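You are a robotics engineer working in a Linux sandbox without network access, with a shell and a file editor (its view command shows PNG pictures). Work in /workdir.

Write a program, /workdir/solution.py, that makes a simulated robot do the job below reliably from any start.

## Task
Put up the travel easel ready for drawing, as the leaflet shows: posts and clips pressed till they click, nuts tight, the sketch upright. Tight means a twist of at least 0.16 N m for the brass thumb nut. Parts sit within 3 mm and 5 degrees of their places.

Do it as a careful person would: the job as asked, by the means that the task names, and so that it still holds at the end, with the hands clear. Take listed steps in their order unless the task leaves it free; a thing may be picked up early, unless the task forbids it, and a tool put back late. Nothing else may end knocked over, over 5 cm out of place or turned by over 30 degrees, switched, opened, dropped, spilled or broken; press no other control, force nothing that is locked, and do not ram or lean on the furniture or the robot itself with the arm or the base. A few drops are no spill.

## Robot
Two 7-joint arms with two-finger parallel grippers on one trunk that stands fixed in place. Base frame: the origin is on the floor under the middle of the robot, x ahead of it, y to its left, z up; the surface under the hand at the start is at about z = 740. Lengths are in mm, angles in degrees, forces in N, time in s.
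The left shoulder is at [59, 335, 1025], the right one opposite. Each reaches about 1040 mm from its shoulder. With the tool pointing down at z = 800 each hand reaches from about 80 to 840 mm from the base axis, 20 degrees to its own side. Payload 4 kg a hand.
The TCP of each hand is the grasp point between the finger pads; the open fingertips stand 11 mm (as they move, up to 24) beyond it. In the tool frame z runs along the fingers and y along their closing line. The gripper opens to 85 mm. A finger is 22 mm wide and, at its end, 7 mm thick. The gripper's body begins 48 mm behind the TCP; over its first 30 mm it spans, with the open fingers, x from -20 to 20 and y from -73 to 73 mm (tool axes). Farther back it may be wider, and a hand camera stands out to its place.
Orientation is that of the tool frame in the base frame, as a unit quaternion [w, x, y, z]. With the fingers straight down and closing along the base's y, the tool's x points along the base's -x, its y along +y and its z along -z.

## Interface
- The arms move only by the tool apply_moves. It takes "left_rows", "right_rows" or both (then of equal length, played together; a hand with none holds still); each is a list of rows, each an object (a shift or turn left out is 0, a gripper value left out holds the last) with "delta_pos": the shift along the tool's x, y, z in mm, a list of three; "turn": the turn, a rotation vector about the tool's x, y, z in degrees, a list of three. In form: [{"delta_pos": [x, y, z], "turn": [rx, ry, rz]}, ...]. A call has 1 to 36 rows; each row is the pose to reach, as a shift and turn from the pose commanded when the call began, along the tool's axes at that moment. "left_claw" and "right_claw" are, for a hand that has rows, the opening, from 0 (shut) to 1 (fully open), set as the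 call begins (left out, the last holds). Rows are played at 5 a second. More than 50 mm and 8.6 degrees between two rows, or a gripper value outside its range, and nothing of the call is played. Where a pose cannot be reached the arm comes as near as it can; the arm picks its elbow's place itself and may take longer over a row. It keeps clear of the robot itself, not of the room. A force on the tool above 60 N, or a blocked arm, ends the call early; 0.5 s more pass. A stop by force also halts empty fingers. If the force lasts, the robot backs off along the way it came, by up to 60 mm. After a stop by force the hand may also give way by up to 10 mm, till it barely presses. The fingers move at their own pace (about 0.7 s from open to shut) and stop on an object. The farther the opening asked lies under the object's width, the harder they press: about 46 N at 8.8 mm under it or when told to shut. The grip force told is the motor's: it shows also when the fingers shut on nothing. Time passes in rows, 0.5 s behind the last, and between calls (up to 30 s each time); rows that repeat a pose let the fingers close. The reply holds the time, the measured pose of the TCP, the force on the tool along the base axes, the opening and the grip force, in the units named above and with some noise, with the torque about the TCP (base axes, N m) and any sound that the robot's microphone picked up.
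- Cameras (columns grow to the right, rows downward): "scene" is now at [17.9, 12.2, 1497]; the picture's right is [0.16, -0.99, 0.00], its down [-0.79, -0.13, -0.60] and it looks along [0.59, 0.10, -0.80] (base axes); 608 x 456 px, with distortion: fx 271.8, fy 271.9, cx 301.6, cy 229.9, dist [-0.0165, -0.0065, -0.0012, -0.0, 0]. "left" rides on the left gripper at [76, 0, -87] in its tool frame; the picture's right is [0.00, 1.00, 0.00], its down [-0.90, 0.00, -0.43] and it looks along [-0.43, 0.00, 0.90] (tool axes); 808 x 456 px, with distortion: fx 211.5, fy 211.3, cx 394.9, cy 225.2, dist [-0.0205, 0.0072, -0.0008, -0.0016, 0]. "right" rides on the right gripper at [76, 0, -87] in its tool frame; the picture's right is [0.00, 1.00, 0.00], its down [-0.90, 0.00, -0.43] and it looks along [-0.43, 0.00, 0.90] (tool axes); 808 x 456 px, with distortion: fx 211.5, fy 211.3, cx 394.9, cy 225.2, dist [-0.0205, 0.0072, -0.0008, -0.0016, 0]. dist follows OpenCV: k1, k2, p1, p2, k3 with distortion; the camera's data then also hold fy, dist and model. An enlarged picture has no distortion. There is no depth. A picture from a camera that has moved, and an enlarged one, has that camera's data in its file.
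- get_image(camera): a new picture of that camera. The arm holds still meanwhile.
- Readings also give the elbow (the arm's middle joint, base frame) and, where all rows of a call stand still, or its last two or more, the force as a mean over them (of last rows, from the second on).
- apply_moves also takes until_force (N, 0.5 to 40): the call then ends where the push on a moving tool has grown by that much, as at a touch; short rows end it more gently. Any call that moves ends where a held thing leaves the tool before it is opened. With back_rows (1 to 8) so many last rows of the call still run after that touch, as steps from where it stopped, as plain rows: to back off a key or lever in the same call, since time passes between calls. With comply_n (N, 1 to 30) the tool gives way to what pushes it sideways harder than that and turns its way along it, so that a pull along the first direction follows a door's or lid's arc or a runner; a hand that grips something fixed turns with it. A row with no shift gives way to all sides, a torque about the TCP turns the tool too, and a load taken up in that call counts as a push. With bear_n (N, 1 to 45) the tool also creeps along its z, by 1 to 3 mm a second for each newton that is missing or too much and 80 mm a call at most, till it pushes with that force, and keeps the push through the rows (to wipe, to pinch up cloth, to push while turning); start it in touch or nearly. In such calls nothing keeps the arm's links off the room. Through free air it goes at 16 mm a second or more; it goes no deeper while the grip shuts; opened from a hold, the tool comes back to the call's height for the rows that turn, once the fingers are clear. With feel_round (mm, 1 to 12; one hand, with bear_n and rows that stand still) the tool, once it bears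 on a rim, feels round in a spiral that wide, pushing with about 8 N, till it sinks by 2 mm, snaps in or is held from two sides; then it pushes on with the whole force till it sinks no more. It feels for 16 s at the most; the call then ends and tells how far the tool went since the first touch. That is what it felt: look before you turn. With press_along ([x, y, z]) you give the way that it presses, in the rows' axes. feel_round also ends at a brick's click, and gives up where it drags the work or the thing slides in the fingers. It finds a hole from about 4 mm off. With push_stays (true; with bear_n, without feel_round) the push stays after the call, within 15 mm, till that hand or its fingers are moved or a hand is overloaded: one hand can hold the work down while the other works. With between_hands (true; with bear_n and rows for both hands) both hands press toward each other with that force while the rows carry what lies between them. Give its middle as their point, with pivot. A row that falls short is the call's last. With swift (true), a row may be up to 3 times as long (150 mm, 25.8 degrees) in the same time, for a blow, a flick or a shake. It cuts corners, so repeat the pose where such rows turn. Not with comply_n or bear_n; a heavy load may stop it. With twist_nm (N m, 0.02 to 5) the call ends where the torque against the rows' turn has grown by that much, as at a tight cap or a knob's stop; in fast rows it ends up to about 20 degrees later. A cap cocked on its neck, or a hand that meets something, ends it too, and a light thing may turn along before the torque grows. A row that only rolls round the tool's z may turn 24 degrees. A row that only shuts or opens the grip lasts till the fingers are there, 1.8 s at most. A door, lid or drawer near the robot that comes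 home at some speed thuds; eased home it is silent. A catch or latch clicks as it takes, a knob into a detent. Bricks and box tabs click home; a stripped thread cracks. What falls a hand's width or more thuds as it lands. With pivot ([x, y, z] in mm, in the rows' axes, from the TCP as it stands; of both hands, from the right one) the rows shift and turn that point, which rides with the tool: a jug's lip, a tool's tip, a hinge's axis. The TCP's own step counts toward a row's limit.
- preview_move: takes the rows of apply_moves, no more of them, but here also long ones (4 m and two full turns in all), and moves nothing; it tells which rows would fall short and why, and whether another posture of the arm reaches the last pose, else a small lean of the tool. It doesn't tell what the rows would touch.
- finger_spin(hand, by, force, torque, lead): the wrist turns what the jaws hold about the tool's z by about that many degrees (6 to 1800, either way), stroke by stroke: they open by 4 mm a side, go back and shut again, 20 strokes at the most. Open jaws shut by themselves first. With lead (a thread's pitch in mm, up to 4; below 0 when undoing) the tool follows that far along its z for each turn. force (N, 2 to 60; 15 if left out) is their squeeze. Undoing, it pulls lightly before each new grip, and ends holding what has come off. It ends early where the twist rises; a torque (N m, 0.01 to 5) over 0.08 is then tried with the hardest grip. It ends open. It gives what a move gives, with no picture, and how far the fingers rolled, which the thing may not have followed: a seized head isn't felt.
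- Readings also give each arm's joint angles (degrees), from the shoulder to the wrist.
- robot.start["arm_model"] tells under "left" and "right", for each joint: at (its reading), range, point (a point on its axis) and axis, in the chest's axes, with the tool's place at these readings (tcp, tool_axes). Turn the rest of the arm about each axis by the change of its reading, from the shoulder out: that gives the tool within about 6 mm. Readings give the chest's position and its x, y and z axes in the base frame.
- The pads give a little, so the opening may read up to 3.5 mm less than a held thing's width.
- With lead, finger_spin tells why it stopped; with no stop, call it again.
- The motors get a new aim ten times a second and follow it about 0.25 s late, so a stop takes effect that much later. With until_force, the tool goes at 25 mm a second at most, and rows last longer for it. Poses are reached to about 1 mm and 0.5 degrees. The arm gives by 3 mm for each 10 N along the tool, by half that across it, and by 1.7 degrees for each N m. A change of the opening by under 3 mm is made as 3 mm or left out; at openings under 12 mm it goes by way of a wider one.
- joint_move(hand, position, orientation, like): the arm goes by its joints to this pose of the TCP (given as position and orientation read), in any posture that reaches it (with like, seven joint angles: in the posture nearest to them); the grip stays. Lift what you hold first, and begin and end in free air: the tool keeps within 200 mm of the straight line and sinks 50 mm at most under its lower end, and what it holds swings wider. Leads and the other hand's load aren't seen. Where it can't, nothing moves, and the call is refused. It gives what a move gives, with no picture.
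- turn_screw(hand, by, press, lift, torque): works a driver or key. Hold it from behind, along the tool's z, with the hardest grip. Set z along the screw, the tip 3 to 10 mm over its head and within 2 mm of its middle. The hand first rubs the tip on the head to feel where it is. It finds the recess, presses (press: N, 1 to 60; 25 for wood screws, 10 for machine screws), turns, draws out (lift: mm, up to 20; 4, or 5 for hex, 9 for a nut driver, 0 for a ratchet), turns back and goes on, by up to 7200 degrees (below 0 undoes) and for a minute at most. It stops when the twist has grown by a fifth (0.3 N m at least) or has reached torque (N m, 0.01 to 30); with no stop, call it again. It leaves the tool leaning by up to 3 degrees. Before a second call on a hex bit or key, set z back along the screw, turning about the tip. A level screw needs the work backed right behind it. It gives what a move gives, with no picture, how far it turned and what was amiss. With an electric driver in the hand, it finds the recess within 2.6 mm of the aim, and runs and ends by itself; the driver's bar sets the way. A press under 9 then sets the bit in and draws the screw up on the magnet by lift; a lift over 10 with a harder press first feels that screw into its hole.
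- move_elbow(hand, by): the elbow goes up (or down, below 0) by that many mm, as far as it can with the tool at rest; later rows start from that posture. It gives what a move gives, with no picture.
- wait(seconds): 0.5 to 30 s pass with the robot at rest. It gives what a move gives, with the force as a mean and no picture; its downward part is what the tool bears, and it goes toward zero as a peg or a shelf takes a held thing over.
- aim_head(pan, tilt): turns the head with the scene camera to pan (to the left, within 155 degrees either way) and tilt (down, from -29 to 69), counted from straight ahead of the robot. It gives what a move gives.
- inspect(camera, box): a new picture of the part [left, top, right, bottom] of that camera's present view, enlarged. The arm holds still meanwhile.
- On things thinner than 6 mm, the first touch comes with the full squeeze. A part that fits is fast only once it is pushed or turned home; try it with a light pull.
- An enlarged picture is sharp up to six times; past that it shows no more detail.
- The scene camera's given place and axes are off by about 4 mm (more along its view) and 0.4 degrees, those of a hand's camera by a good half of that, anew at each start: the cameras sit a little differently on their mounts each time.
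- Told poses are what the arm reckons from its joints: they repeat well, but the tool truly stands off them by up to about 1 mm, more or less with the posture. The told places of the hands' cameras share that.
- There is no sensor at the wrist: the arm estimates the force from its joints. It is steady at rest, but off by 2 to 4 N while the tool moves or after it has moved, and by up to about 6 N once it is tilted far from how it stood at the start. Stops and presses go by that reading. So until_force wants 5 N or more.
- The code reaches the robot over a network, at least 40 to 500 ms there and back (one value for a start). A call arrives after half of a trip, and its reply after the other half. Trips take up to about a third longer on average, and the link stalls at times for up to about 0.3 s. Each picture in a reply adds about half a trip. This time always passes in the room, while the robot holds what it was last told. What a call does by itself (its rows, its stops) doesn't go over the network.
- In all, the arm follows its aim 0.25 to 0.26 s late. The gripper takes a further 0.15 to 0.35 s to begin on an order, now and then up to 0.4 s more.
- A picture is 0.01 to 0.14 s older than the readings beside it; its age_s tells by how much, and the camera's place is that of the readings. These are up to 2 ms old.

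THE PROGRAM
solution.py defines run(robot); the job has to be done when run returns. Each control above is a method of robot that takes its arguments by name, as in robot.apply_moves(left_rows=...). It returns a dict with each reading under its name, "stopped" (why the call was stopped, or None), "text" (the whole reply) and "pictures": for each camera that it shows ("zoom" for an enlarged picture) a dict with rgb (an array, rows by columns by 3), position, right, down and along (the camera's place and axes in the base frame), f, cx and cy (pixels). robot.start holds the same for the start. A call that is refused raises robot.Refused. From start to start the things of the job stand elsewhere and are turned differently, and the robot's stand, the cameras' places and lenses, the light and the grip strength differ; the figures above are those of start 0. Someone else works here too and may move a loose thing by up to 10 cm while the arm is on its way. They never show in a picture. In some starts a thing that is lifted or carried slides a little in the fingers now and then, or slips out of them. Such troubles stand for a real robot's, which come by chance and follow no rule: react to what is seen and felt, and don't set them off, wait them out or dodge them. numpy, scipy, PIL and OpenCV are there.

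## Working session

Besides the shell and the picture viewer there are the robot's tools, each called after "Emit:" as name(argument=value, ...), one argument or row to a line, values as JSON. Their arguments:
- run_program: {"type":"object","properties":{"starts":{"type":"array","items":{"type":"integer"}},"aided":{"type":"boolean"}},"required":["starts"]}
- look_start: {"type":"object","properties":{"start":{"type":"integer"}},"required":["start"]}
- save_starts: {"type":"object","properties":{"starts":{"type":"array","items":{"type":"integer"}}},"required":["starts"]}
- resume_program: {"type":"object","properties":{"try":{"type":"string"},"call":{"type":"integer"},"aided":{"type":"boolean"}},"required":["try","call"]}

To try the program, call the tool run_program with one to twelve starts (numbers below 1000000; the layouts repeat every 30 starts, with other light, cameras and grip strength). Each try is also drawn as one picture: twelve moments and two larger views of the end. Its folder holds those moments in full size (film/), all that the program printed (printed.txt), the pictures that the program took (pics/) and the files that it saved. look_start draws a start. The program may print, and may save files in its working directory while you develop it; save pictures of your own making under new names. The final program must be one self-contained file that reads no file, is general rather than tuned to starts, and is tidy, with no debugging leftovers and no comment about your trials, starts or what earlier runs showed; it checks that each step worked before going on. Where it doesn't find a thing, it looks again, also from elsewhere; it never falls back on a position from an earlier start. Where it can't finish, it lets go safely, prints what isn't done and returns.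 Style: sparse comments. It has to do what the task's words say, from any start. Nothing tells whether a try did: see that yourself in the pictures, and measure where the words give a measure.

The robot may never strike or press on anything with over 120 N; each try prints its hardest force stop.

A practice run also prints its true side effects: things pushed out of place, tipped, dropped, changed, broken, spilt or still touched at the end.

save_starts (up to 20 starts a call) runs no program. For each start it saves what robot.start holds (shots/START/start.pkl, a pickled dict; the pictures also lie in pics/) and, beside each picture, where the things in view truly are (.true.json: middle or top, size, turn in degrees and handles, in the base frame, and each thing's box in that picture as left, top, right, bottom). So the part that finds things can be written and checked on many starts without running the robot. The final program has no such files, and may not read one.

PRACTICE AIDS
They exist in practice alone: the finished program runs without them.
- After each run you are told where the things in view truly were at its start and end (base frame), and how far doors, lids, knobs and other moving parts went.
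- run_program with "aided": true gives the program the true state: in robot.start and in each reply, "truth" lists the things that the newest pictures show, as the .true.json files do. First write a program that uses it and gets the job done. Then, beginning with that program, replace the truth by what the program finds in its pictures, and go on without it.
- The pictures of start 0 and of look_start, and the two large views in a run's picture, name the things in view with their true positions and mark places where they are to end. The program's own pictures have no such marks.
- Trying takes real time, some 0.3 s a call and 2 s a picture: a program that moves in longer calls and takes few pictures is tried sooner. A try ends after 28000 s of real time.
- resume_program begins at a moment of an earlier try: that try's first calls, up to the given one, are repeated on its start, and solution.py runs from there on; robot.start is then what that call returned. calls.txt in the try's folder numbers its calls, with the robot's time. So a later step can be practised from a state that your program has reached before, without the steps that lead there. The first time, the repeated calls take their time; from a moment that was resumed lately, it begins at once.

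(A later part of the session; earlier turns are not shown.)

```bash
cd /workdir/dev; cat build.py ed.py tools.py lg.sh lg2.sh; ls; ls /workdir /workdir/tries* 2>/dev/null | head -60
```

```text
"""build.py final | dev [until] [run_dir first]"""
import sys, os, pickle, base64, zlib, glob
D=os.path.dirname(os.path.abspath(__file__))
src=''.join(open(f).read() for f in sorted(glob.glob(D+'/[a-j]_*.py')))
if sys.argv[1]!='final':
    until=int(sys.argv[2]) if len(sys.argv)>2 else 99
    resume,first='',0
    if len(sys.argv)>3:
        first=int(sys.argv[4]); raw=open(f'{D}/../runs/{sys.argv[3]}/state{first}.pkl','rb').read()
        resume=base64.b64encode(zlib.compress(raw)).decode(); print('resume', sys.argv[3], 'call', pickle.loads(raw)['n'])
    src+=f"\nUNTIL, FIRST, RESUME = {until}, {first}, {resume!r}\n"+open(D+'/z_trace.py').read()
    if os.path.exists(D+'/y_extra.py'): src+=open(D+'/y_extra.py').read()
compile(src,'solution.py','exec')
open(D+'/../solution.py','w').write(src); print(len(src.splitlines()),'lines')
def sub(f,a,b,n=1):
    s=open(f).read(); assert s.count(a)>=1,(f,a); open(f,'w').write(s.replace(a,b,n))
def between(f,a,b,new):
    s=open(f).read(); i=s.index(a); j=s.index(b,i) if b else len(s); open(f,'w').write(s[:i]+new+s[j:])
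import sys, os, json, pickle, glob
D=os.path.dirname(os.path.abspath(__file__))
for f in sorted(os.path.basename(x) for x in glob.glob(D+'/[a-j]_*.py')):
    exec(compile(open(os.path.join(D,f)).read(),f,'exec'))
np.set_printoptions(precision=2,suppress=True,linewidth=160)
def loadpic(f):
    c=json.load(open(f[:-4]+'.json')); c={k:(np.array(v) if isinstance(v,list) else v) for k,v in c.items()}
    c['rgb']=cv2.imread(f)[...,::-1].copy(); return c
def mkview(f,corr=np.eye(4),grey=(118,121,124)):
    c=loadpic(f); v=View(c,frame(c['position'],c['down'],c['along'])@corr,grey); v.rgb=c['rgb']; return v
def overlay(view,items,scale=1,crop=True,rot=False,gain=1.3,pad=25):
    im=np.clip(view.image*120*gain,0,255).astype('u1')[...,::-1].copy() if not hasattr(view,'rgb') else np.clip(view.rgb[...,::-1]*float(gain),0,255).astype('u1')
    im=cv2.resize(im,None,fx=scale,fy=scale,interpolation=cv2.INTER_CUBIC); U=[]
    for k,(sh,T) in enumerate(items):
        rows,outl,_=visible_edges(view,sh,T,[(s,t,0) for j,(s,t) in enumerate(items) if j!=k])
        uv=(view.project(carry(T,rows[:,:3]))[0]+0.5)*scale-0.5; U.append(uv)
        for p,o in zip(uv,outl): cv2.circle(im,tuple((p*16).astype(int)),12,(0,255,0) if o else (255,0,255),-1,cv2.LINE_AA,4)
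    U=np.vstack(U) if U else []
    if crop and len(U):
        a=np.maximum(U.min(0)-pad,0).astype(int); b=(U.max(0)+pad).astype(int); im=im[a[1]:b[1],a[0]:b[0]]
    return np.ascontiguousarray(im[::-1,::-1]) if rot else im
def tile(ims,W=1600,out='/tmp/a.png'):
    rows=[[]]; w=0
    for i in ims:
        i=i[:,:W]
        if w+i.shape[1]>W: rows.append([]); w=0
        rows[-1].append(i); w+=i.shape[1]+3
    R=[]
    for r in rows:
        if not r: continue
        H=max(i.shape[0] for i in r); m=np.hstack([np.pad(i,((0,H-i.shape[0]+3),(0,3),(0,0))) for i in r])[:,:W]
        R.append(np.pad(m,((0,0),(0,W-m.shape[1]),(0,0))))
    cv2.imwrite(out,np.vstack(R))
def show(T): return f"{np.round(T[:3,3],2)} yaw {heading(T[:3,0]):.2f} tilt {angle(T[:3,2],Z):.2f}"
def survey(s,run='009'):
    d=pickle.load(open(f'../runs/{run}_start{s}/survey.pkl','rb')); v=View(d['p'],camera_pose(d['p']),d['greys']['scene']); return v
COL=dict(wood=(0,110,255),pale=(160,255,255),brass=(0,255,0),blue=(255,0,0),green=(0,120,0),black=(255,0,255),white=(255,255,255),dark=(255,0,255))
def tintmap(v): return np.clip(sum(v.tints[k][...,None]*np.array(COL[k]) for k in v.tints if k in COL),0,255).astype('u1')
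_tr=open(os.path.join(D,'z_trace.py')).read()
exec(_tr[_tr.index('def _restore'):_tr.index('def _dump')])
def worker(s):
    w=Builder.__new__(Builder); rig=w.rig=Rig.__new__(Rig); rig.last,rig.greys=s['last'],s['greys']
    w.hands=[Hand(rig,n) for n in ('left','right')]; w.table=Table(); w.failed=[]; _restore(w,s); return w
def at(run,n):
    s=pickle.load(open(f'{D}/../runs/{run}/look{n}.pkl','rb')); w=worker(s); hand=w.hands[s['hand']=='right']
    v=View(loadpic(picfile(run,n)),s['place'],s['greys'][s['hand']])
    v.blockers=[(gripper(round(hand.width),False),hand.pose,1.5)]
    return w,hand,v
def picfile(run,n):
    calls=[int(l.split()[0]) for l in open(f'{D}/../runs/{run}/calls.txt') if l.split()[-1]=='inspect']
    files=sorted(glob.glob(f'{D}/../runs/{run}/pics/*_zoom.png'),key=lambda f:int(os.path.basename(f).split('_')[0]))
    return files[calls.index(n)-len(calls)]
def resid(view,shape,T,others=(),scale=2,reach=0.9,pad=20,gain=1.3):
    im=cv2.resize(np.clip(view.image*120*gain,0,255).astype('u1')[...,::-1],None,fx=scale,fy=scale,interpolation=cv2.INTER_CUBIC)
    pts,planes,weight,pixel,_=find_edges(view,shape,T,[(s,a,0.6) for s,a in others],reach)
    P=carry(T,pts); miss=(P*planes[:,:3]).sum(1)+planes[:,3]; uv=(view.project(P)[0]+.5)*scale-.5
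    for p,m,w,px in zip(uv,miss,weight,pixel):
        c=(255,0,0) if w==0 else (0,255,0) if abs(m)<np.hypot(.4,1.2*px) else (0,0,255)
        cv2.circle(im,tuple((p*16).astype(int)),20 if w!=0.35 else 12,c,-1,cv2.LINE_AA,4)
    a=np.maximum(uv.min(0)-pad,0).astype(int); b=(uv.max(0)+pad).astype(int); return im[a[1]:b[1],a[0]:b[0]]
def overviews(run):
    """call numbers of the first picture of each overview"""
    L=[l.split() for l in open(f'{D}/../runs/{run}/calls.txt')]
    return [int(l[0])+1 for l in L if l[-1]=='aim_head']
def overview(run,n,state=0):
    s=pickle.load(open(f'{D}/../runs/{run}/state{state}.pkl','rb'))
    p=stitch([loadpic(picfile(run,n+k)) for k in range(6)])
    return View(p,camera_pose(p)@s['head'],s['greys']['scene'])
#!/bin/bash
# lg.sh run [from-pattern] : compact log
cd /workdir/runs/$1; awk -v p="${2:-=== step}" 'index($0,p){f=1} f' log.txt | grep -v "^  File\|^    [a-z~_]\|preview_move {'[a-z_]*': [0-9]*}$" | sed "s/apply_moves //; s/'//g; s/left_rows: /L/; s/right_rows: /R/; s/left_claw/claw/; s/right_claw/claw/" | cut -c1-${3:-230}
#!/bin/bash
# lg2.sh run from to : terse log between call numbers
cd /workdir/runs/$1; awk -v a="$2" -v b="$3" '$1 ~ /^#/ && substr($1,2)+0 >= a {f=1} f{ if ($1 ~ /^#/ && substr($1,2)+0 > b) exit; print}' log.txt | grep -v "^  File\|^    [a-z~_]\|preview_move {'[a-z_]*': [0-9]*}$\|^> \(measure\|let_go\|put\|insert\|check\)" | sed "s/apply_moves //; s/'//g; s/left_rows: /L/; s/right_rows: /R/; s/left_claw/claw/; s/right_claw/claw/; s/ t[0-9]* p/ p/; s/the commanded pose is now the measured one//g; s/the force on the tool changed by as much as was asked/touch/g; s/| stopped in row.*touch;//; s/stopped in row//; s/^  *//" | if [ -z "$5" ]; then sed 's/ j\[[-0-9,]*\]//'; else cat; fi | cut -c1-${4:-200}
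a_geom.py
b_models.py
build.py
c_vision.py
clips.py
d_search.py
dry.py
dry30.py
e_robot.py
ed.py
f_table.py
g_plan.py
h_job.py
i_steps.py
k1.py
lg.sh
lg2.sh
m1.py
m2.py
m3.py
m4.py
m5.py
m6.py
metro.py
mont.py
ortho.py
p1.py
p2.py
p3.py
plib.py
probe_lib.py
s1.py
slips.py
t1.py
t2.py
t3.py
t4.py
t5.py
t6.py
t7.py
tools.py
truth.py
z_trace.py
/workdir:
dev
pics
runs
shots
solution.py
start0
```

```bash
cd /workdir/dev; cat z_trace.py; cat clips.py; cat dry.py; cat dry30.py truth.py; ls ../runs | tr '\n' ' '; df -h /workdir | tail -1
```

```text
# ---------------------------------------------------------------- DEV TRACE (not in the final program)
import pickle, base64, time, traceback, os, sys, zlib
np.set_printoptions(precision=1, suppress=True, linewidth=200)
_L = dict(n=0, pic=0, f=None, views=[], fits=[], t0=time.time(), step='')
def log(*a):
    if _L['f'] is None: _L['f'] = open('log.txt', 'w')
    print(*a, file=_L['f'], flush=True)
def _p(T): return f"{np.round(T[:3,3],1)} r{np.round(rotvec(T),1)}"
_call = Rig.call
def _traced_call(self, method, **a):
    _L['n'] += 1
    try:
        r = _call(self, method, **a)
    except Trouble as e:
        _L['n'] -= 1
        log('   refused', method, e); raise
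    if method != 'inspect':
        opts = {k: (len(v) if 'rows' in k else np.round(v, 2).tolist() if not isinstance(v, str) else v) for k, v in a.items()}
        s = f"   #{_L['n']} {method} {opts}"
        side = a.get('hand') or ('left' if 'left_rows' in a else 'right' if 'right_rows' in a else None)
        if side and 'left_position' in r:
            s += f" t{r['time_s']:.0f} p{r[side+'_position']} F{r[side+'_wrist_force']} w{r[side+'_width']} g{r[side+'_gripper_force']} j{[round(x) for x in r[side+'_joint angles']]}".replace(', ', ',')
        if r.get('stopped'): s += f" STOP {r['stopped']}"
        extra = [l for l in r['text'].splitlines() if not l.startswith(('time_s', 'left_', 'right_', 'chest', 'head pan', 'left joints', 'right joints'))]
        if extra and not (method == 'preview_move' and 'short' not in r['text']): s += ' | ' + ' / '.join(extra)[:420]
        log(s)
    return r
Rig.call = _traced_call
def _overlay(view, items, name):
    im = np.clip(view.image * 140, 0, 255).astype('u1')[..., ::-1].copy()
    for k, (sh, T) in enumerate(items):
        rows, outl, _ = visible_edges(view, sh, T, [(s, t, 0) for j, (s, t) in enumerate(items) if j != k])
        for p, o in zip(view.project(carry(T, rows[:, :3]))[0], outl):
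            cv2.circle(im, tuple((p * 16).astype(int)), 14, (0, 255, 0) if o else (255, 0, 255), -1, cv2.LINE_AA, 4)
    cv2.imwrite(f"v{_L['n']:04d}_{name.replace(' ', '_')}.jpg", im, [cv2.IMWRITE_JPEG_QUALITY, 88])
_look = Hand.look
def _traced_look(self, *a, **k):
    v = _look(self, *a, **k); _L['views'].append((v, _L['n']))
    if hasattr(_L['w'], 'table'): pickle.dump(dict(_state(_L['w']), hand=self.name, place=v.place), open(f"look{_L['n']}.pkl", 'wb'))
    return v
Hand.look = _traced_look
_fit = Fit.__init__
def _traced_fit(self, shape, *a, **k):
    _fit(self, shape, *a, **k); self.shape = shape; _L['fits'].append(self)
Fit.__init__ = _traced_fit
def _state(w):
    t = w.table
    kinds = {id(s): k for k, s in SHAPES.items()}
    return dict(things=[(x.kind, x.pose, x.lying, t.things.index(x.carrier) if x.carrier in t.things else None, x.slot) for x in t.things],
                members=[(kinds[id(s)], T) for s, T in t.members], spots=t.seen_spots, head=w.head_error, sightings=w.sightings, greys=w.rig.greys,
                lenses={n: dict(f=p['f'], cx=p['cx'], cy=p['cy'], shape=p['rgb'].shape) for n, p in w.rig.lenses.items()},
                last={k: v for k, v in w.rig.last.items() if k not in ('pictures', 'text', 'truth')}, n=_L['n'],
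                hands=[(h.mount, t.things.index(h.thing) if h.thing in t.things else None, h.held) for h in w.hands])
def _restore(w, s):
    t = w.table
    t.things = [Thing(k) for k, *_ in s['things']]
    for x, (k, T, lying, c, slot) in zip(t.things, s['things']):
        x.pose, x.lying, x.carrier, x.slot = T, lying, None if c is None else t.things[c], slot
    t.easel = w.easel = t.things[0]
    t.members = [(SHAPES[k], T) for k, T in s['members']]
    if len(t.members) > 1: t.easel.shape = Shape.union(t.members)
    t.seen_spots, w.head_error, w.sightings = s['spots'], s['head'], s.get('sightings', [])
    for h, (m, k, held) in zip(w.hands, s['hands']):
        h.mount, h.thing, h.held = m, None if k is None else t.things[k], held
def _dump(w, name):
    items = w.table.others() + [(h.thing.shape, h.pose @ h.held) for h in w.hands if h.thing and h.held is not None]
    for v, n in _L['views']:
        keep, _L['n'] = _L['n'], n
        _overlay(v, items, name); _L['n'] = keep
    _L['views'] = []
def _wrap(cls, name, after=None):
    f = getattr(cls, name)
    def g(self, *a, **k):
        what = ' '.join(str(getattr(x, 'name', None) or getattr(x, 'kind', '')) for x in a)
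        log(f"> {name} {what}")
        if name != 'put': _L['fits'] = []
        try:
            r = f(self, *a, **k)
        except Trouble as e:
            log(f"! {name}: {e}"); _dump(self, 'fail_' + name); raise
        finally:
            if name in ('measure_load', 'measure_easel', 'check', 'locate', 'verify', 'take'):
                log('     fits', ' '.join(f'{x.support:.2f}/{x.tint:.2f}' for x in _L['fits'][:14]))
        if after: after(self, r, *a)
        return r
    setattr(cls, name, g)
_line = Hand.feel
def _traced_feel(self, *a, **k):
    if _L['views']: _dump(_L['w'], 'pre')
    r = _line(self, *a, **k); log(f'     feel left {r:.1f}'); return r
Hand.feel = _traced_feel
def _after_load(w, r, hand, *a): log('     held', _p(hand.held))
def _after_easel(w, r, *a): log('     easel', _p(w.easel.pose)); _dump(w, 'easel')
def _after_take(w, r, hand, *a): log('     took', r, _p(hand.held) if hand.thing else ''); _dump(w, 'take')
def _after_check(w, r, *a):
    f = _L['fits'][-1]; log('     check', a[0].name, 'off', round(float(r), 1), np.round(f.change, 1), round(f.support, 2), round(f.tint, 2))
    _dump(w, 'check')
for _n, _a in dict(take=_after_take, measure_load=_after_load, measure_easel=_after_easel, insert=None, lay_down=None, let_go=None,
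                   find_lost=None, check=_after_check, put=None, fasten_clip=None, fasten_nut=None, fasten_post=None, fasten_pad=None, fasten_board=None, survey=None, send_home=None).items():
    if hasattr(Builder, _n): _wrap(Builder, _n, _a)
_plan = Plan.__init__
def _traced_plan(self, *a, **k):
    t = time.time(); _plan(self, *a, **k)
    log(f"   plan {self.thing.kind} at {np.round(self.thing.pose[:3,3])} cost {self.cost:.1f} {time.time()-t:.1f}s", [(int(s), int(e), 'LR'[h], int(self.grips.leans[g]), round(float(self.costs[s, h, g]), 1), round(float(self.costs[e, h, g]), 1)) for s, e, h, g in self.legs])
Plan.__init__ = _traced_plan
_init, _stock, _put = Builder.__init__, Builder.take_stock, Builder.put
class _Done(BaseException): pass
def _traced_init(self, robot):
    _L['w'] = self
    if not RESUME: return _init(self, robot)
    s = pickle.loads(zlib.decompress(base64.b64decode(RESUME)))
    def rig_init(rig, robot):
        rig.robot, rig.last, rig.greys, rig.catches = robot, s['last'], s['greys'], 0
        rig.lenses = {n: dict(p, rgb=np.zeros(p['shape'], 'u1')) for n, p in s['lenses'].items()}
    Rig.__init__ = rig_init
    _init(self, robot); _restore(self, s); _L['n'] = s['n']
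def _traced_stock(self):
    if not RESUME:
        _stock(self); _dump(self, 'stock')
        log('missing', [x.kind for x in self.table.things if x.pose is None])
        for x in self.table.known(): log('  ', x.kind, np.round(carry(x.pose, x.shape.middle)), round(heading(x.pose[:3, 0])))
def _traced_put(self, seat, *a, **k):
    k0 = [s.name for s in STEPS].index(seat.name)
    if k0 < FIRST: return True
    if not os.path.exists(f'state{k0}.pkl'): pickle.dump(_state(self), open(f'state{k0}.pkl', 'wb'))
    if k0 >= UNTIL: raise _Done()
    log(f"=== step {k0} {seat.name} call {_L['n']} real {time.time()-_L['t0']:.0f}")
    return _put(self, seat, *a, **k)
Builder.__init__, Builder.take_stock, Builder.put = _traced_init, _traced_stock, _traced_put
_run = run
def run(robot):
    try:
        _run(robot)
    except _Done:
        pass
    except Exception:
        print(traceback.format_exc()[-900:]); log(traceback.format_exc())
    w = _L['w']
    pickle.dump(_state(w), open('state_end.pkl', 'wb'))
    if not os.path.exists(f'state{len(w.table.members)-1}.pkl') and not any(h.thing for h in w.hands):
        pickle.dump(_state(w), open(f'state{len(w.table.members)-1}.pkl', 'wb'))
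    print(f"on easel: {len(w.table.members)-1}, calls {_L['n']}, real {time.time()-_L['t0']:.0f} s")
import sys,re,glob
for f in sorted(sum((glob.glob(f'../runs/{p}*/log.txt') for p in sys.argv[1:]),[])):
    L=open(f).read().split('\n'); out=[]
    for i,l in enumerate(L):
        if l.startswith('> fasten_clip') :
            j=max(k for k in range(i) if 'feel left' in L[k])
            h=max(k for k in range(i) if 'held' in L[k])
            if i-j>8: out.append(l[18:19].upper()+' again'); 
            else:
                F=lambda s:[float(x) for x in re.search(r'F\[(.*?)\]',s)[1].split(',')]
                d=[round(a-b,1) for a,b in zip(F(L[j-1]),F(L[j-2]))]
                side=re.search(r'(left|right)_rows',L[j-1])[1][0]
                out.append(f"{l[18:19].upper()}{side} left{L[j].split()[-1]} dF{d} {L[h-1].split()[1]}"+(' THUD' if 'thud' in ''.join(L[j:i]) else ''))
            k=next(k for k in range(i,len(L)) if 'check the' in L[k] or L[k].startswith('!'))
            seg='\n'.join(L[i:k]); m=re.search(r"bear_n': ([0-9.]+).*heard: snap",seg)
            out[-1]+=f" snap {m[1] if m else None} {L[k].strip()[:45] if L[k].startswith('!') else 'off '+L[k].split()[5]}"
    print(f.split('/')[2],' | '.join(out))
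"""dry.py run_dir... : kinematic dry run of the job from a saved state0 (perfect vision, min-norm IK)."""
import sys, time, pickle, numpy as np
exec(open('/workdir/dev/tools.py').read())
AM=pickle.load(open('/workdir/shots/0/start.pkl','rb'))['arm_model']
class Arm:
    def __init__(s,n):
        m=AM[n]; s.at,s.ax,s.pt,s.rg=(np.array(m[k],float) for k in ('at','axis','point','range'))
        s.T0=np.eye(4); s.T0[:3,:3]=np.array(m['tool_axes']).T; s.T0[:3,3]=m['tcp']; s.T0=frame(s.T0[:3,3],s.T0[:3,1],s.T0[:3,2]); s.q=s.at.copy(); s.w=85.
    def fk(s,q):
        R=Rotation.from_rotvec(unit(s.ax)*(q-s.at)[:,None],degrees=True).as_matrix(); M=shift(z=1024.6); A=[];P=[]
        for r,a,p in zip(R,s.ax,s.pt):
            A.append(M[:3,:3]@a); P.append(carry(M,p)); S=np.eye(4); S[:3,:3]=r; S[:3,3]=p-r@p; M=M@S
        T=M@s.T0; A=np.array(A); return T,np.vstack([np.cross(A,T[:3,3]-np.array(P)).T/400,A.T])
    def ik(s,q,G,n=12):
        for _ in range(n):
            T,J=s.fk(q); e=np.r_[(G-T)[:3,3]/400,np.radians(rotvec(G@inv(T)))]
            if np.abs(e).max()<5e-4: break
            free=np.ones(7)
            for _ in range(2):
                Jf=J*free; d=np.degrees(Jf.T@np.linalg.solve(Jf@Jf.T+1e-4*np.eye(6),e)); d*=min(1,10/np.abs(d).max())
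                bad=(q+d<s.rg[:,0])|(q+d>s.rg[:,1])
                if not bad.any(): break
                free[bad]=0
            q=np.clip(q+d,*s.rg.T)
        return q,max(apart(s.fk(q)[0],G))
    def play(s,rows):
        T=s.fk(s.q)[0]; q=s.q; worst=0; Q=[]
        for r in rows:
            q,e=s.ik(q,T@pose(r['delta_pos'],r['turn'])); worst=max(worst,e); Q.append(q)
        return q,worst,np.array(Q)
class Fake:
    class Refused(Exception): pass
    def __init__(s): s.arms={n:Arm(n) for n in ('left','right')}; s.n=0; s.ext=np.zeros(7); s.minj2=99; s.jm=0; s.short=0
    def reply(s,text='',stopped=None):
        r={'text':text,'stopped':stopped,'chest position':[0,0,1024.6]}
        for n,a in s.arms.items():
            T=a.fk(a.q)[0]; x,y,z,w=Rotation.from_matrix(T[:3,:3]).as_quat()
            r.update({n+'_position':T[:3,3],n+'_orientation':[w,x,y,z],n+'_width':a.w,n+'_wrist_force':[0,0,0],n+'_joint angles':a.q})
        return r
    def preview_move(s,**k):
        (n,rows),=k.items(); e=s.arms[n[:-5]].play(rows)[1]; s.short+=e>3
        return {'text':'short' if e>3 else ''}
    def apply_moves(s,**k):
        s.n+=1; n='left' if 'left_rows' in k else 'right'; a=s.arms[n]; rows=k[n+'_rows']
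        assert 1<=len(rows)<=36,len(rows)
        P=[np.eye(4)]+[pose(r['delta_pos'],r['turn']) for r in rows]
        for A,B in zip(P,P[1:]): d,t=apart(A,B); assert d<50 and t<8.6,(d,t)
        a.q,e,Q=a.play(rows); s.ext=np.maximum(s.ext,np.abs(Q).max(0)); s.minj2=min(s.minj2,Q[:,1].min())
        if n+'_claw' in k:
            w=85*k[n+'_claw']; a.w=s.between if w<s.between<a.w+1 else w
        return s.reply('heard: snap' if k.get('bear_n',0)>20 else '')
    between=-1
    def finger_spin(s,**k): s.arms[k['hand']].w=34; return s.reply('rose to the torque','twist')
    def aim_head(s,**k): return s.reply()
    def joint_move(s,hand,position,orientation,like):
        w,x,y,z=orientation; a=s.arms[hand]; s.jm+=1
        a.q=a.ik(np.array(like,float),pose(position,Rotation.from_quat([x,y,z,w]).as_rotvec(degrees=True)),60)[0]; return s.reply()
class Fit:
    def __init__(s,shape,T,*a,**k): s.pose,s.good,s.support,s.score=T,True,1,1
def best_fit(kind,shape,T,*a,**k): return Fit(shape,T)
class V: place=shift(0,0,1500)
Hand.look=lambda s,p:V
Worker.survey=lambda s:(s.park(),_fl(s.table,V))
def _fl(s,v,*a):
    for t in s.things:
        if t.pose is None and t.last is not None: t.pose=t.last
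Table.find_lost=_fl
_take=Worker.take
def take(s,hand,thing,grip,width):
    s.rig.robot.between=width; s.legs+=1
    try: return _take(s,hand,thing,grip,width)
    finally: s.rig.robot.between=-1
Worker.take=take
_plan=Plan.__init__
def plan(s,*a,**k): _plan(s,*a,**k); PL.append(s)
Plan.__init__=plan
def dry(state,name,first=0,verbose=False,edit=None):
    global PL
    w=worker(state); f=Fake(); w.rig.robot=f; w.rig.catches=0; w.part=None; w.tried=None
    if edit: edit(w)
    for h in w.hands: h.untangle(h.home)
    f.jm=0; out=[]; t0=time.time()
    miss=[t.kind for t in w.table.things if t.pose is None]
    for seat in STEPS[first:]:
        w.legs=0; PL=[]; ok=w.put(seat)
        c=[p.cost for p in PL[:len([t for t in w.table.things if t.kind==seat.kind])+ok]]
        out.append(f"{min(c or [-1]):.0f}"+"'"*(w.legs-1)+('' if ok else 'X'))
        if verbose: print(seat.name,ok,w.legs,[h.reading('joint angles').round() for h in w.hands])
        if not ok: break
    print(name,' '.join(out),'| j',f.ext.round().astype(int),'minJ2',round(f.minj2),'jm',f.jm,'short',f.short,f'{time.time()-t0:.0f}s',miss or '',flush=True)
if __name__=='__main__':
    for r in sys.argv[1:]: dry(pickle.load(open(f'/workdir/runs/{r}/state0.pkl','rb')),r)
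import sys
sys.path.insert(0,'/workdir/dev')
from truth import truth_state
L=[int(a) for a in sys.argv[1:]]; sys.argv=sys.argv[:1]
exec(open('/workdir/dev/dry.py').read())
for l in L: dry(truth_state(l),l)
from tools import *
NAMES={'base':'easel base','rail':'cross rail','arm':'easel arm','ledge':'ledge','board':'board','pad':'pad','pencil':'pencil','eraser':'eraser','bottle':'bottle','short post':'short','tall post':'tall','nut':'nut'}
def truth_state(l):
    s=pickle.load(open('/workdir/runs/021_start9/state0.pkl','rb')); w=worker(s)
    d=json.load(open(sorted(glob.glob(f'/workdir/shots/{l}/pics/*scene*.true.json'))[0])); L=[v for v in d.values() if isinstance(v,list)][0]
    by={}
    for t in w.table.things:
        t.pose=None; by.setdefault(t.kind,[]).append(t)
        if t.kind in NAMES:
            c=next(x for x in L if NAMES[t.kind] in x['name']); L.remove(c)
            R=turn(Z,c['yaw']+{'eraser':90,'short post':155}.get(t.kind,0))
            R=R@{'short post':turn(Y,90),'board':UPRIGHT,'pad':UPRIGHT}.get(t.kind,np.eye(4))
            t.pose=shift(*c['centre'])@R@shift(*-t.shape.middle)
            if t.lying: t.pose=laid(t.shape,t.pose)
    for k in ('rack','cradle'):
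        r=w.table.riders(by[k][0])[0]; T=r.pose@inv(r.slot); by[k][0].pose=frame(np.r_[T[:2,3],TABLE],T[:3,1],Z)
    a,b=(t.pose[:3,3] for t in by['tall post']); by['holder'][0].pose=pose(np.r_[((a+b)/2)[:2],TABLE],Z*heading(b-a))
    w.table.seen_spots=[t.middle[:2] for t in w.table.known()]
    for t,p in zip(by['clip'],w.table.free_spots(20,70,10)[3:]): t.pose=shift(*p)@usual_rest('clip')
    by['leaflet'][0].pose=pose((w.easel.pose[0,3]+180,w.easel.pose[1,3],TABLE),Z*-90)
    s['things']=[(x.kind,x.pose,*o[2:]) for x,o in zip(w.table.things,s['things'])]; s['spots']=w.table.seen_spots
    return s
if __name__=='__main__':
    for l in range(30):
        w=worker(truth_state(l)); out=[]
        for th in w.table.known():
            if th.kind in GRIPS:
                ar=Surroundings(w.table,th); G=GRIPS[th.kind]
                pc=np.array([pose_cost(h,th.pose@G.poses,Z*35) for h in w.hands]).min(0)+G.costs/2
                best=np.inf
                for k in np.argsort(pc):
                    if pc[k]>=best: break
                    best=min(best,pc[k]+ar.grip_cost(th.pose@G.poses[k],G.widths[k]))
                if best>2.5: out.append(f'{th.kind} {best:.1f}')
        print(l,out,flush=True)
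002_start1 004_start0 005_start0 006_start0 007_start0 008_start0 009_start1 009_start11 009_start18 009_start24 009_start27 009_start9 010_start1 011_start1 012_start1 013_start1 014_start1 015_start1 016_start1 017_start1 018_start1 019_start1 020_start0 020_start11 020_start24 020_start9 021_start11 021_start24 021_start30 021_start9 022_start15 022_start19 022_start2 022_start25 023_start10 023_start3 023_start4 023_start5 023_start55 023_start6 023_start7 023_start8 /dev/vda        252G  2.7G   79G   4% /
```

```bash
cd /workdir/dev; ./lg.sh 023_start7 "=== step 12" 220 | head -150
```

```text
=== step 12 the left clip call 295 real 1120
> put the left clip
   plan clip at [ 335. -308.  765.] cost 5.9 0.2s [(0, 112, L, 15, 0.1, 0.1), (112, 2, L, 60, 1.9, 0.3)]
   plan clip at [ 713. -241.  765.] cost 1.8 0.1s [(0, 2, L, 60, 1.5, 0.3)]
> take left clip  
   #297 {L17, claw: 1.0} t983 p[636.0,-219.9,809.7] F[0.4,-1.5,0.6] w85.2 g0.1 j[83,76,55,78,0,2,-68]
   #299 {L4, claw: 0.59} t986 p[664.3,-229.4,790.8] F[1.4,-0.5,-0.4] w50.3 g0.0 j[80,79,55,71,0,4,-68]
   #300 {L13, until_force: 9} t989 p[690.6,-235.6,775.4] F[0.5,-0.6,0.4] w50.3 g0.1 j[75,82,54,64,0,6,-67]
     feel left 0.6
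   #301 {L1, claw: 0.0} t992 p[690.6,-235.6,775.5] F[0.5,-0.6,0.5] w40.0 g38.9 j[75,82,54,64,0,6,-67]
   #302 {L5} t994 p[690.6,-235.2,810.3] F[0.4,-1.3,-0.5] w40.0 g38.6 j[75,77,52,66,1,7,-64]
     fits 1.00/0.98
     took True [ 1.6  0.  24. ] r[-23.7  23.6 -87.8]
   #304 {L16} t998 p[644.0,97.9,931.4] F[0.0,0.5,0.3] w40.0 g38.6 j[24,54,10,42,-10,90,-19]
> measure_load left 
     fits 1.00/1.00
     held [ 2.4  0.  23.3] r[-23.6  23.6 -87.9]
> measure_easel   
     fits 0.69/0.75 0.62/0.75 0.59/0.78 0.33/0.71 0.72/0.75 0.63/0.77
     easel [520.8  28.9 739.7] r[  0.1  -0.1 -88.2]
   #306 {L2} t1001 p[627.9,97.1,923.5] F[-0.4,0.8,0.1] w40.0 g38.2 j[25,52,10,49,-9,85,-19]
   #307 {L15, until_force: 8} t1005 p[609.8,96.7,916.2] F[0.1,-1.3,2.9] w40.0 g38.3 j[26,49,10,55,-9,81,-19]
     feel left 0.3
> let_go left
   #308 {L1, claw: 0.59} t1006 p[609.8,96.8,914.5] F[-0.6,-1.4,-0.5] w50.0 g0.1 j[26,49,10,55,-9,81,-19]
   #309 {L6} t1008 p[616.4,97.5,984.3] F[-0.6,0.0,-1.2] w50.0 g0.0 j[25,48,10,44,-9,93,-20]
> fasten_clip the left clip
   #311 {L5, claw: 0.0} t1011 p[621.2,96.7,949.4] F[0.4,-0.1,0.1] w0.0 g31.4 j[33,38,15,71,-6,62,-22]
   #313 {R21, claw: 0.0} t1017 p[401.9,12.8,899.7] F[-0.6,1.5,0.2] w0.0 g31.3 j[40,32,-9,91,6,57,-50]
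   #314 {R5, claw: 0.0} t1019 p[403.0,90.5,862.5] F[-0.9,2.9,0.7] w0.0 g30.9 j[46,42,-8,81,6,58,-54]
   #315 {R5} t1020 p[402.7,89.7,826.9] F[0.7,3.8,2.2] w0.0 g31.4 j[46,44,-8,84,7,52,-54]
   #316 {R2} t1022 p[408.7,90.0,829.5] F[-1.1,3.3,-1.0] w0.0 g31.6 j[46,45,-7,82,7,54,-54]
   #317 {L5} t1024 p[627.6,97.5,914.5] F[0.8,0.6,-0.1] w0.0 g31.0 j[32,41,14,73,-6,58,-21]
   #318 {L10, until_force: 7} t1026 p[613.3,96.7,910.6] F[3.2,0.8,0.6] w0.0 g28.9 j[33,40,14,76,-6,56,-21] STOP stopped in row 9 (left hand): the force on the tool changed by as much as was asked; the commanded pose now 
     feel left 4.9
   #319 {L6, bear_n: 14.7, press_along: [-0.97, 0.0, 0.26]} t1028 p[610.0,98.5,911.0] F[12.5,1.0,3.7] w0.0 g28.9 j[33,38,14,79,-6,53,-22]
   #320 {L6, bear_n: 22.7, press_along: [-0.97, -0.0, 0.24]} t1030 p[606.0,100.0,911.2] F[20.5,2.8,7.5] w0.0 g29.5 j[34,38,15,81,-5,52,-22]
   #321 {L6, bear_n: 30.7, press_along: [-0.97, -0.01, 0.22]} t1032 p[602.7,100.0,912.7] F[26.7,2.6,12.3] w0.0 g28.9 j[35,37,15,82,-5,50,-23] | heard: snap
   #322 {L6, bear_n: 2.2, press_along: [-0.98, -0.01, 0.21]} t1035 p[607.5,97.8,908.7] F[2.4,1.9,2.5] w0.0 g29.3 j[33,39,14,78,-6,55,-22]
   #323 {L2} t1036 p[613.5,96.3,910.0] F[0.1,0.1,-1.3] w0.0 g31.3 j[33,40,14,76,-6,56,-21]
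   #324 {L2} t1037 p[614.1,98.5,912.5] F[-0.7,-0.2,-1.0] w0.0 g31.4 j[33,39,14,77,-6,55,-21]
   #325 {L6} t1040 p[601.6,98.2,981.8] F[0.4,-0.2,-0.3] w0.0 g31.5 j[34,34,14,72,-4,64,-22]
   #326 {R2} t1041 p[401.6,90.0,826.2] F[0.2,1.7,-0.6] w0.0 g30.9 j[47,44,-7,83,7,53,-54]
   #327 {R2} t1042 p[398.1,90.2,825.7] F[0.5,2.7,-1.1] w0.0 g31.2 j[47,44,-7,84,7,52,-55]
   #328 {R6} t1044 p[397.4,91.0,896.5] F[-0.9,2.5,-0.9] w0.0 g31.5 j[47,39,-8,79,6,62,-54]
> send_home right
   #330 {R21, claw: 1.0} t1050 p[421.9,-501.8,1014.1] F[1.3,2.9,-0.3] w85.2 g0.0 j[-18,15,9,96,-3,70,21]
   #331 {R4, claw: 1.0} t1052 p[400.0,-569.7,1030.2] F[0.4,4.3,-0.1] w85.2 g0.1 j[-26,16,13,91,-3,73,30]
   #332 {L1, claw: 1.0} t1054 p[601.8,98.4,981.5] F[0.8,-0.8,-0.6] w84.8 g0.0 j[34,34,14,72,-4,64,-23]
> check the left clip left
> measure_easel  
     fits 0.40/0.67 0.89/0.73 0.57/0.78 0.61/0.75 0.87/0.80 0.58/0.82
     easel [518.1  29.6 739.6] r[  0.4  -0.3 -87. ]
     fits 0.40/0.67 0.89/0.73 0.57/0.78 0.61/0.75 0.87/0.80 0.58/0.82 0.97/0.99
     check the left clip off 0.9 [ 0.6  0.8  1.1 -1.5 -0.1  0. ] 0.97 0.99
=== step 13 the right clip call 333 real 1247
> put the right clip
   plan clip at [ 335. -308.  765.] cost 6.7 0.2s [(0, 239, R, 45, 2.0, 1.0), (239, 1, R, 75, 0.1, 0.0)]
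> take right clip  
> send_home left
   #335 {L15, claw: 1.0} t1060 p[400.6,570.7,1028.5] F[-0.5,-0.4,-0.3] w84.8 g0.1 j[-15,17,28,92,-8,74,35]
   #336 joint_move {hand: left, position: [400.0, 570.0, 1030.0], orientation: [0.0, 1.0, 0.08, -0.0], like: [-35, 20, 0, 88, 0, 72, 26]} t1062 p[400.2,570.0,1030.3] F[-0.6,-1.1,-1.3] w84.8 g0.1 j[-34,16,2,91,-1,74,27]
   #338 {R10, claw: 1.0} t1066 p[381.3,-358.0,827.6] F[-1.3,2.4,0.2] w85.2 g0.1 j[-15,49,11,95,-24,82,-9]
   #340 {R5, claw: 0.59} t1068 p[363.5,-337.2,801.0] F[-0.7,3.4,1.8] w50.0 g0.1 j[-14,51,10,100,-25,76,-7]
   #341 {R13, until_force: 9} t1072 p[347.7,-320.9,777.2] F[0.5,2.9,-1.2] w50.0 g0.1 j[-13,52,9,104,-27,69,-6]
     feel left -0.5
   #342 {R1, claw: 0.0} t1074 p[347.8,-321.0,777.3] F[0.3,2.6,-1.1] w40.0 g38.6 j[-13,52,9,104,-27,69,-6]
   #343 {R5} t1076 p[347.8,-320.6,812.9] F[-0.4,3.2,-1.5] w40.0 g38.2 j[-13,48,9,104,-26,73,-8]
     fits 1.00/0.95
     took True [-4.7  0.1 22.3] r[-100.8  100.6  -42.1]
> lay_down right 
   #345 {R21} t1082 p[649.3,-273.4,845.6] F[-0.7,1.9,-2.5] w40.0 g38.4 j[-32,66,-34,63,-19,70,104]
   #346 {R5} t1084 p[664.5,-271.1,782.0] F[-0.5,2.6,-0.4] w40.0 g38.9 j[-31,74,-35,61,-16,66,114]
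> measure_load right 
     fits 0.98/0.41
     held [-4.9 -0.  21.7] r[-100.1   99.9  -42.9]
   #348 {R2} t1086 p[665.8,-270.7,775.1] F[-0.5,1.7,0.3] w40.0 g38.9 j[-31,75,-36,60,-16,66,114]
   #349 {R8, until_force: 6} t1088 p[665.4,-270.5,768.0] F[0.4,2.9,1.8] w40.0 g39.1 j[-31,76,-36,60,-16,66,115] STOP stopped in row 8 (right hand): the force on the tool changed by as much as was asked; the commanded pos
     feel left 2.7
> let_go right
   #350 {R1, claw: 0.59} t1090 p[665.4,-270.5,768.0] F[0.3,2.8,1.4] w50.0 g0.1 j[-31,76,-36,60,-16,66,115]
   #351 {R6} t1092 p[665.3,-325.9,810.6] F[0.5,1.1,-2.5] w50.0 g0.1 j[-35,74,-36,55,-16,74,114]
   plan clip at [ 665. -256.  750.] cost 0.2 0.1s [(0, 1, R, 75, 0.1, 0.0)]
> take right clip  
   #353 {R21, claw: 1.0} t1098 p[665.4,-296.0,836.8] F[0.0,-1.1,-0.4] w85.2 g0.0 j[-7,54,6,66,-33,69,-34]
   #354 {R6, claw: 1.0} t1100 p[665.7,-289.6,837.3] F[0.2,1.2,-0.8] w85.2 g0.0 j[1,53,15,67,-35,69,-66]
   #356 {R5, claw: 0.59} t1102 p[665.0,-275.0,800.9] F[0.6,1.9,-0.3] w50.0 g0.1 j[1,56,14,69,-36,64,-65]
   #357 {R12, until_force: 9} t1106 p[664.5,-263.9,771.7] F[-0.4,1.2,1.1] w50.0 g0.0 j[2,58,13,70,-37,61,-64]
     feel left 0.2
   #358 {R1, claw: 0.0} t1108 p[664.6,-264.0,771.9] F[-0.5,1.4,1.3] w40.0 g38.7 j[2,58,13,70,-37,61,-64]
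   #359 {R5} t1110 p[664.3,-264.3,806.3] F[0.5,1.8,0.1] w40.0 g38.9 j[3,55,14,69,-36,64,-66]
     fits 0.99/0.91
     took True [-0.6  0.  24. ] r[-119.5 -119.4   15.5]
   #361 {R21} t1112 p[664.3,-264.1,966.7] F[-0.2,1.9,1.0] w0.0 g31.0 j[3,45,16,57,-32,83,-76] STOP stopped in row 5 (right hand): the held thing left the tool; the commanded pose is now the measured one | stopped in row 
> check the right clip
> send_home right
   #363 {R13, claw: 1.0} t1116 p[399.3,-569.9,1029.7] F[0.6,1.6,-0.4] w85.2 g0.0 j[-27,16,11,91,-3,73,30]
   #365 {L19, claw: 1.0} t1121 p[601.7,-46.5,977.4] F[0.1,-0.7,0.8] w84.8 g0.0 j[22,44,-21,59,9,65,21]
> measure_easel  
     fits 0.66/0.88 0.66/0.88 0.36/0.80 0.59/0.92 0.67/0.89 0.43/0.80
     easel [517.6  29.5 740. ] r[  0.1  -0.  -86.9]
     fits 0.66/0.88 0.66/0.88 0.36/0.80 0.59/0.92 0.67/0.89 0.43/0.80 0.11/0.10 0.11/0.10 0.32/0.28 0.76/0.55 0.35/0.28 0.66/0.82 0.67/0.57
     check the right clip off 7.9 [ 0.3  0.  -0.   0.3 -0.1 -0.5] 0.67 0.57
> fasten_clip the right clip
   #368 {L10, claw: 0.0} t1127 p[624.2,-30.2,949.4] F[0.6,-0.7,-1.1] w0.0 g31.5 j[35,49,0,50,7,74,-40]
   #370 {R20, claw: 0.0} t1132 p[403.6,-42.1,862.2] F[-1.3,3.4,0.7] w0.0 g31.4 j[34,32,-8,101,6,48,-42]
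   #371 {R5} t1134 p[405.7,-42.0,827.4] F[-0.1,4.0,1.2] w0.0 g31.6 j[34,35,-8,103,6,42,-42]
   #372 {R2} t1136 p[411.1,-41.0,830.1] F[-0.8,3.3,-0.1] w0.0 g31.9 j[34,35,-7,102,6,43,-42]
   #373 {L5} t1137 p[630.9,-30.3,915.3] F[-0.1,0.8,-0.9] w0.0 g32.1 j[35,51,0,53,7,69,-40]
   #374 {L10, until_force: 7} t1140 p[613.6,-30.4,908.1] F[5.1,0.4,-0.1] w0.0 g29.0 j[36,48,0,59,7,64,-42]
     feel left 1.8
   #375 {L6, bear_n: 13.57, press_along: [-0.97, -0.01, 0.25]} t1142 p[610.5,-30.4,908.9] F[12.5,-0.7,3.6] w0.0 g28.9 j[36,47,0,61,7,62,-43]
   #376 {L6, bear_n: 21.57, press_along: [-0.97, -0.01, 0.23]} t1144 p[607.5,-30.4,910.3] F[20.0,-1.2,6.5] w0.0 g29.3 j[37,46,0,63,8,61,-44]
   #377 {L6, bear_n: 29.57, press_along: [-0.98, -0.02, 0.22]} t1147 p[604.5,-29.5,911.9] F[26.1,-1.8,11.0] w0.0 g29.2 j[37,45,1,65,8,59,-44]
   #378 {L6, bear_n: 37.57, press_along: [-0.98, -0.02, 0.21]} t1149 p[600.3,-26.4,912.1] F[33.1,1.3,14.6] w0.0 g28.8 j[38,44,2,68,9,57,-46]
   #379 {L6, bear_n: 44.57, press_along: [-0.98, -0.03, 0.19]} t1151 p[597.3,-26.9,913.9] F[0.6,0.0,-1.1] w0.0 g31.6 j[39,43,2,69,9,56,-46] STOP stopped in row 6 (left hand): the arm was blocked; the commanded pose is no
   #380 {L6, bear_n: 1.07, press_along: [-0.98, -0.03, 0.18]} t1153 p[596.8,-26.7,913.2] F[1.1,-0.2,-0.8] w0.0 g30.8 j[39,43,2,69,9,56,-46] | stops so far: 1
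   #381 {L2} t1155 p[603.1,-25.9,916.4] F[1.0,-0.1,-0.1] w0.0 g30.8 j[38,44,2,68,9,57,-46] | stops so far: 1
   #382 {L6} t1157 p[585.3,-25.8,984.5] F[-0.4,0.4,-0.1] w0.0 g31.1 j[39,38,2,64,8,65,-45] | stops so far: 1
   #383 {R2} t1158 p[393.9,-41.3,825.8] F[0.0,3.1,0.9] w0.0 g31.1 j[36,35,-7,104,6,42,-43] | stops so far: 1
   #384 {R6} t1160 p[394.4,-40.2,895.8] F[-0.4,2.7,-1.0] w0.0 g31.6 j[35,28,-8,100,5,53,-41] | stops so far: 1
> send_home right
   #386 {R19, claw: 1.0} t1165 p[399.5,-571.0,1029.9] F[-1.1,3.1,-0.9] w85.2 g0.1 j[-26,16,12,91,-4,74,30] | stops so far: 1
   #387 {L1, claw: 1.0} t1167 p[585.4,-25.7,984.4] F[-0.6,0.8,-1.1] w85.2 g0.2 j[39,38,2,64,8,65,-45] | stops so far: 1
> check the right clip left
> measure_easel  
     fits 0.23/0.57 0.74/0.75 0.53/0.67 0.52/0.68 0.75/0.75 0.48/0.67
     easel [505.3  30.1 740.3] r[ -0.1   0.2 -86.6]
     fits 0.23/0.57 0.74/0.75 0.53/0.67 0.52/0.68 0.75/0.75 0.48/0.67 0.10/0.04 0.10/0.04 0.40/0.11 0.60/0.12 0.42/0.14 0.35/0.50 0.29/0.49
     check the right clip off inf [-0.1  0.7  0.2  1.6  0.2  0.2] 0.29 0.49
> check the right clip
   #390 {L14, claw: 1.0} t1172 p[582.7,-48.3,977.8] F[0.3,0.3,-0.6] w85.2 g0.0 j[18,47,-29,55,9,73,51] | stops so far: 1
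> measure_easel  
     fits 0.77/0.94 0.75/0.94 0.41/0.86 0.42/0.90 0.80/0.94 0.29/0.82
     easel [506.2  31.5 741.3] r[ -0.2   0.3 -86.7]
     fits 0.77/0.94 0.75/0.94 0.41/0.86 0.42/0.90 0.80/0.94 0.29/0.82 0.13/0.30 0.13/0.30 0.10/0.00 0.00/0.00 0.10/0.10 0.00/0.00 0.00/0.00
     check the right clip off inf [0. 0. 0. 0. 0. 0.] 0.0 0.0
> find_lost 
> survey 
> send_home left
   #393 {L19, claw: 1.0} t1179 p[400.0,570.8,1030.0] F[0.4,-0.4,-0.9] w85.2 g0.0 j[-33,16,3,90,-1,74,27] | stops so far: 1
   #394 aim_head {pan: 4, tilt: 53} | stops so far: 1
   #402 {R11, claw: 1.0} t1188 p[701.3,-430.3,964.0] F[-1.3,2.4,1.1] w85.2 g0.1 j[6,45,22,57,-4,70,-51] | stops so far: 1
   plan clip at [ 667. -378.  765.] cost 6.0 0.1s [(0, 184, R, 0, 0.0, 0.0), (184, 1, R, 60, 1.4, 1.1)]
> take right clip  
   #405 {R8, claw: 1.0} t1192 p[675.8,-381.1,852.6] F[-2.1,2.6,0.7] w85.2 g0.1 j[-2,51,6,62,-5,67,-13] | stops so far: 1
   #407 {R5, claw: 0.59} t1195 p[674.1,-380.1,814.6] F[-1.7,2.9,2.3] w50.3 g0.1 j[-2,54,6,65,-5,62,-12] | stops so far: 1
   #408 {R13, until_force: 9} t1198 p[673.8,-379.8,782.2] F[-0.5,1.9,0.1] w50.3 g0.0 j[-2,56,5,66,-5,58,-12] | stops so far: 1
     feel left -0.3
   #409 {R1, claw: 0.0} t1200 p[674.0,-379.7,782.6] F[-0.2,2.2,0.3] w40.0 g38.7 j[-2,56,5,66,-5,58,-12] | stops so far: 1
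```

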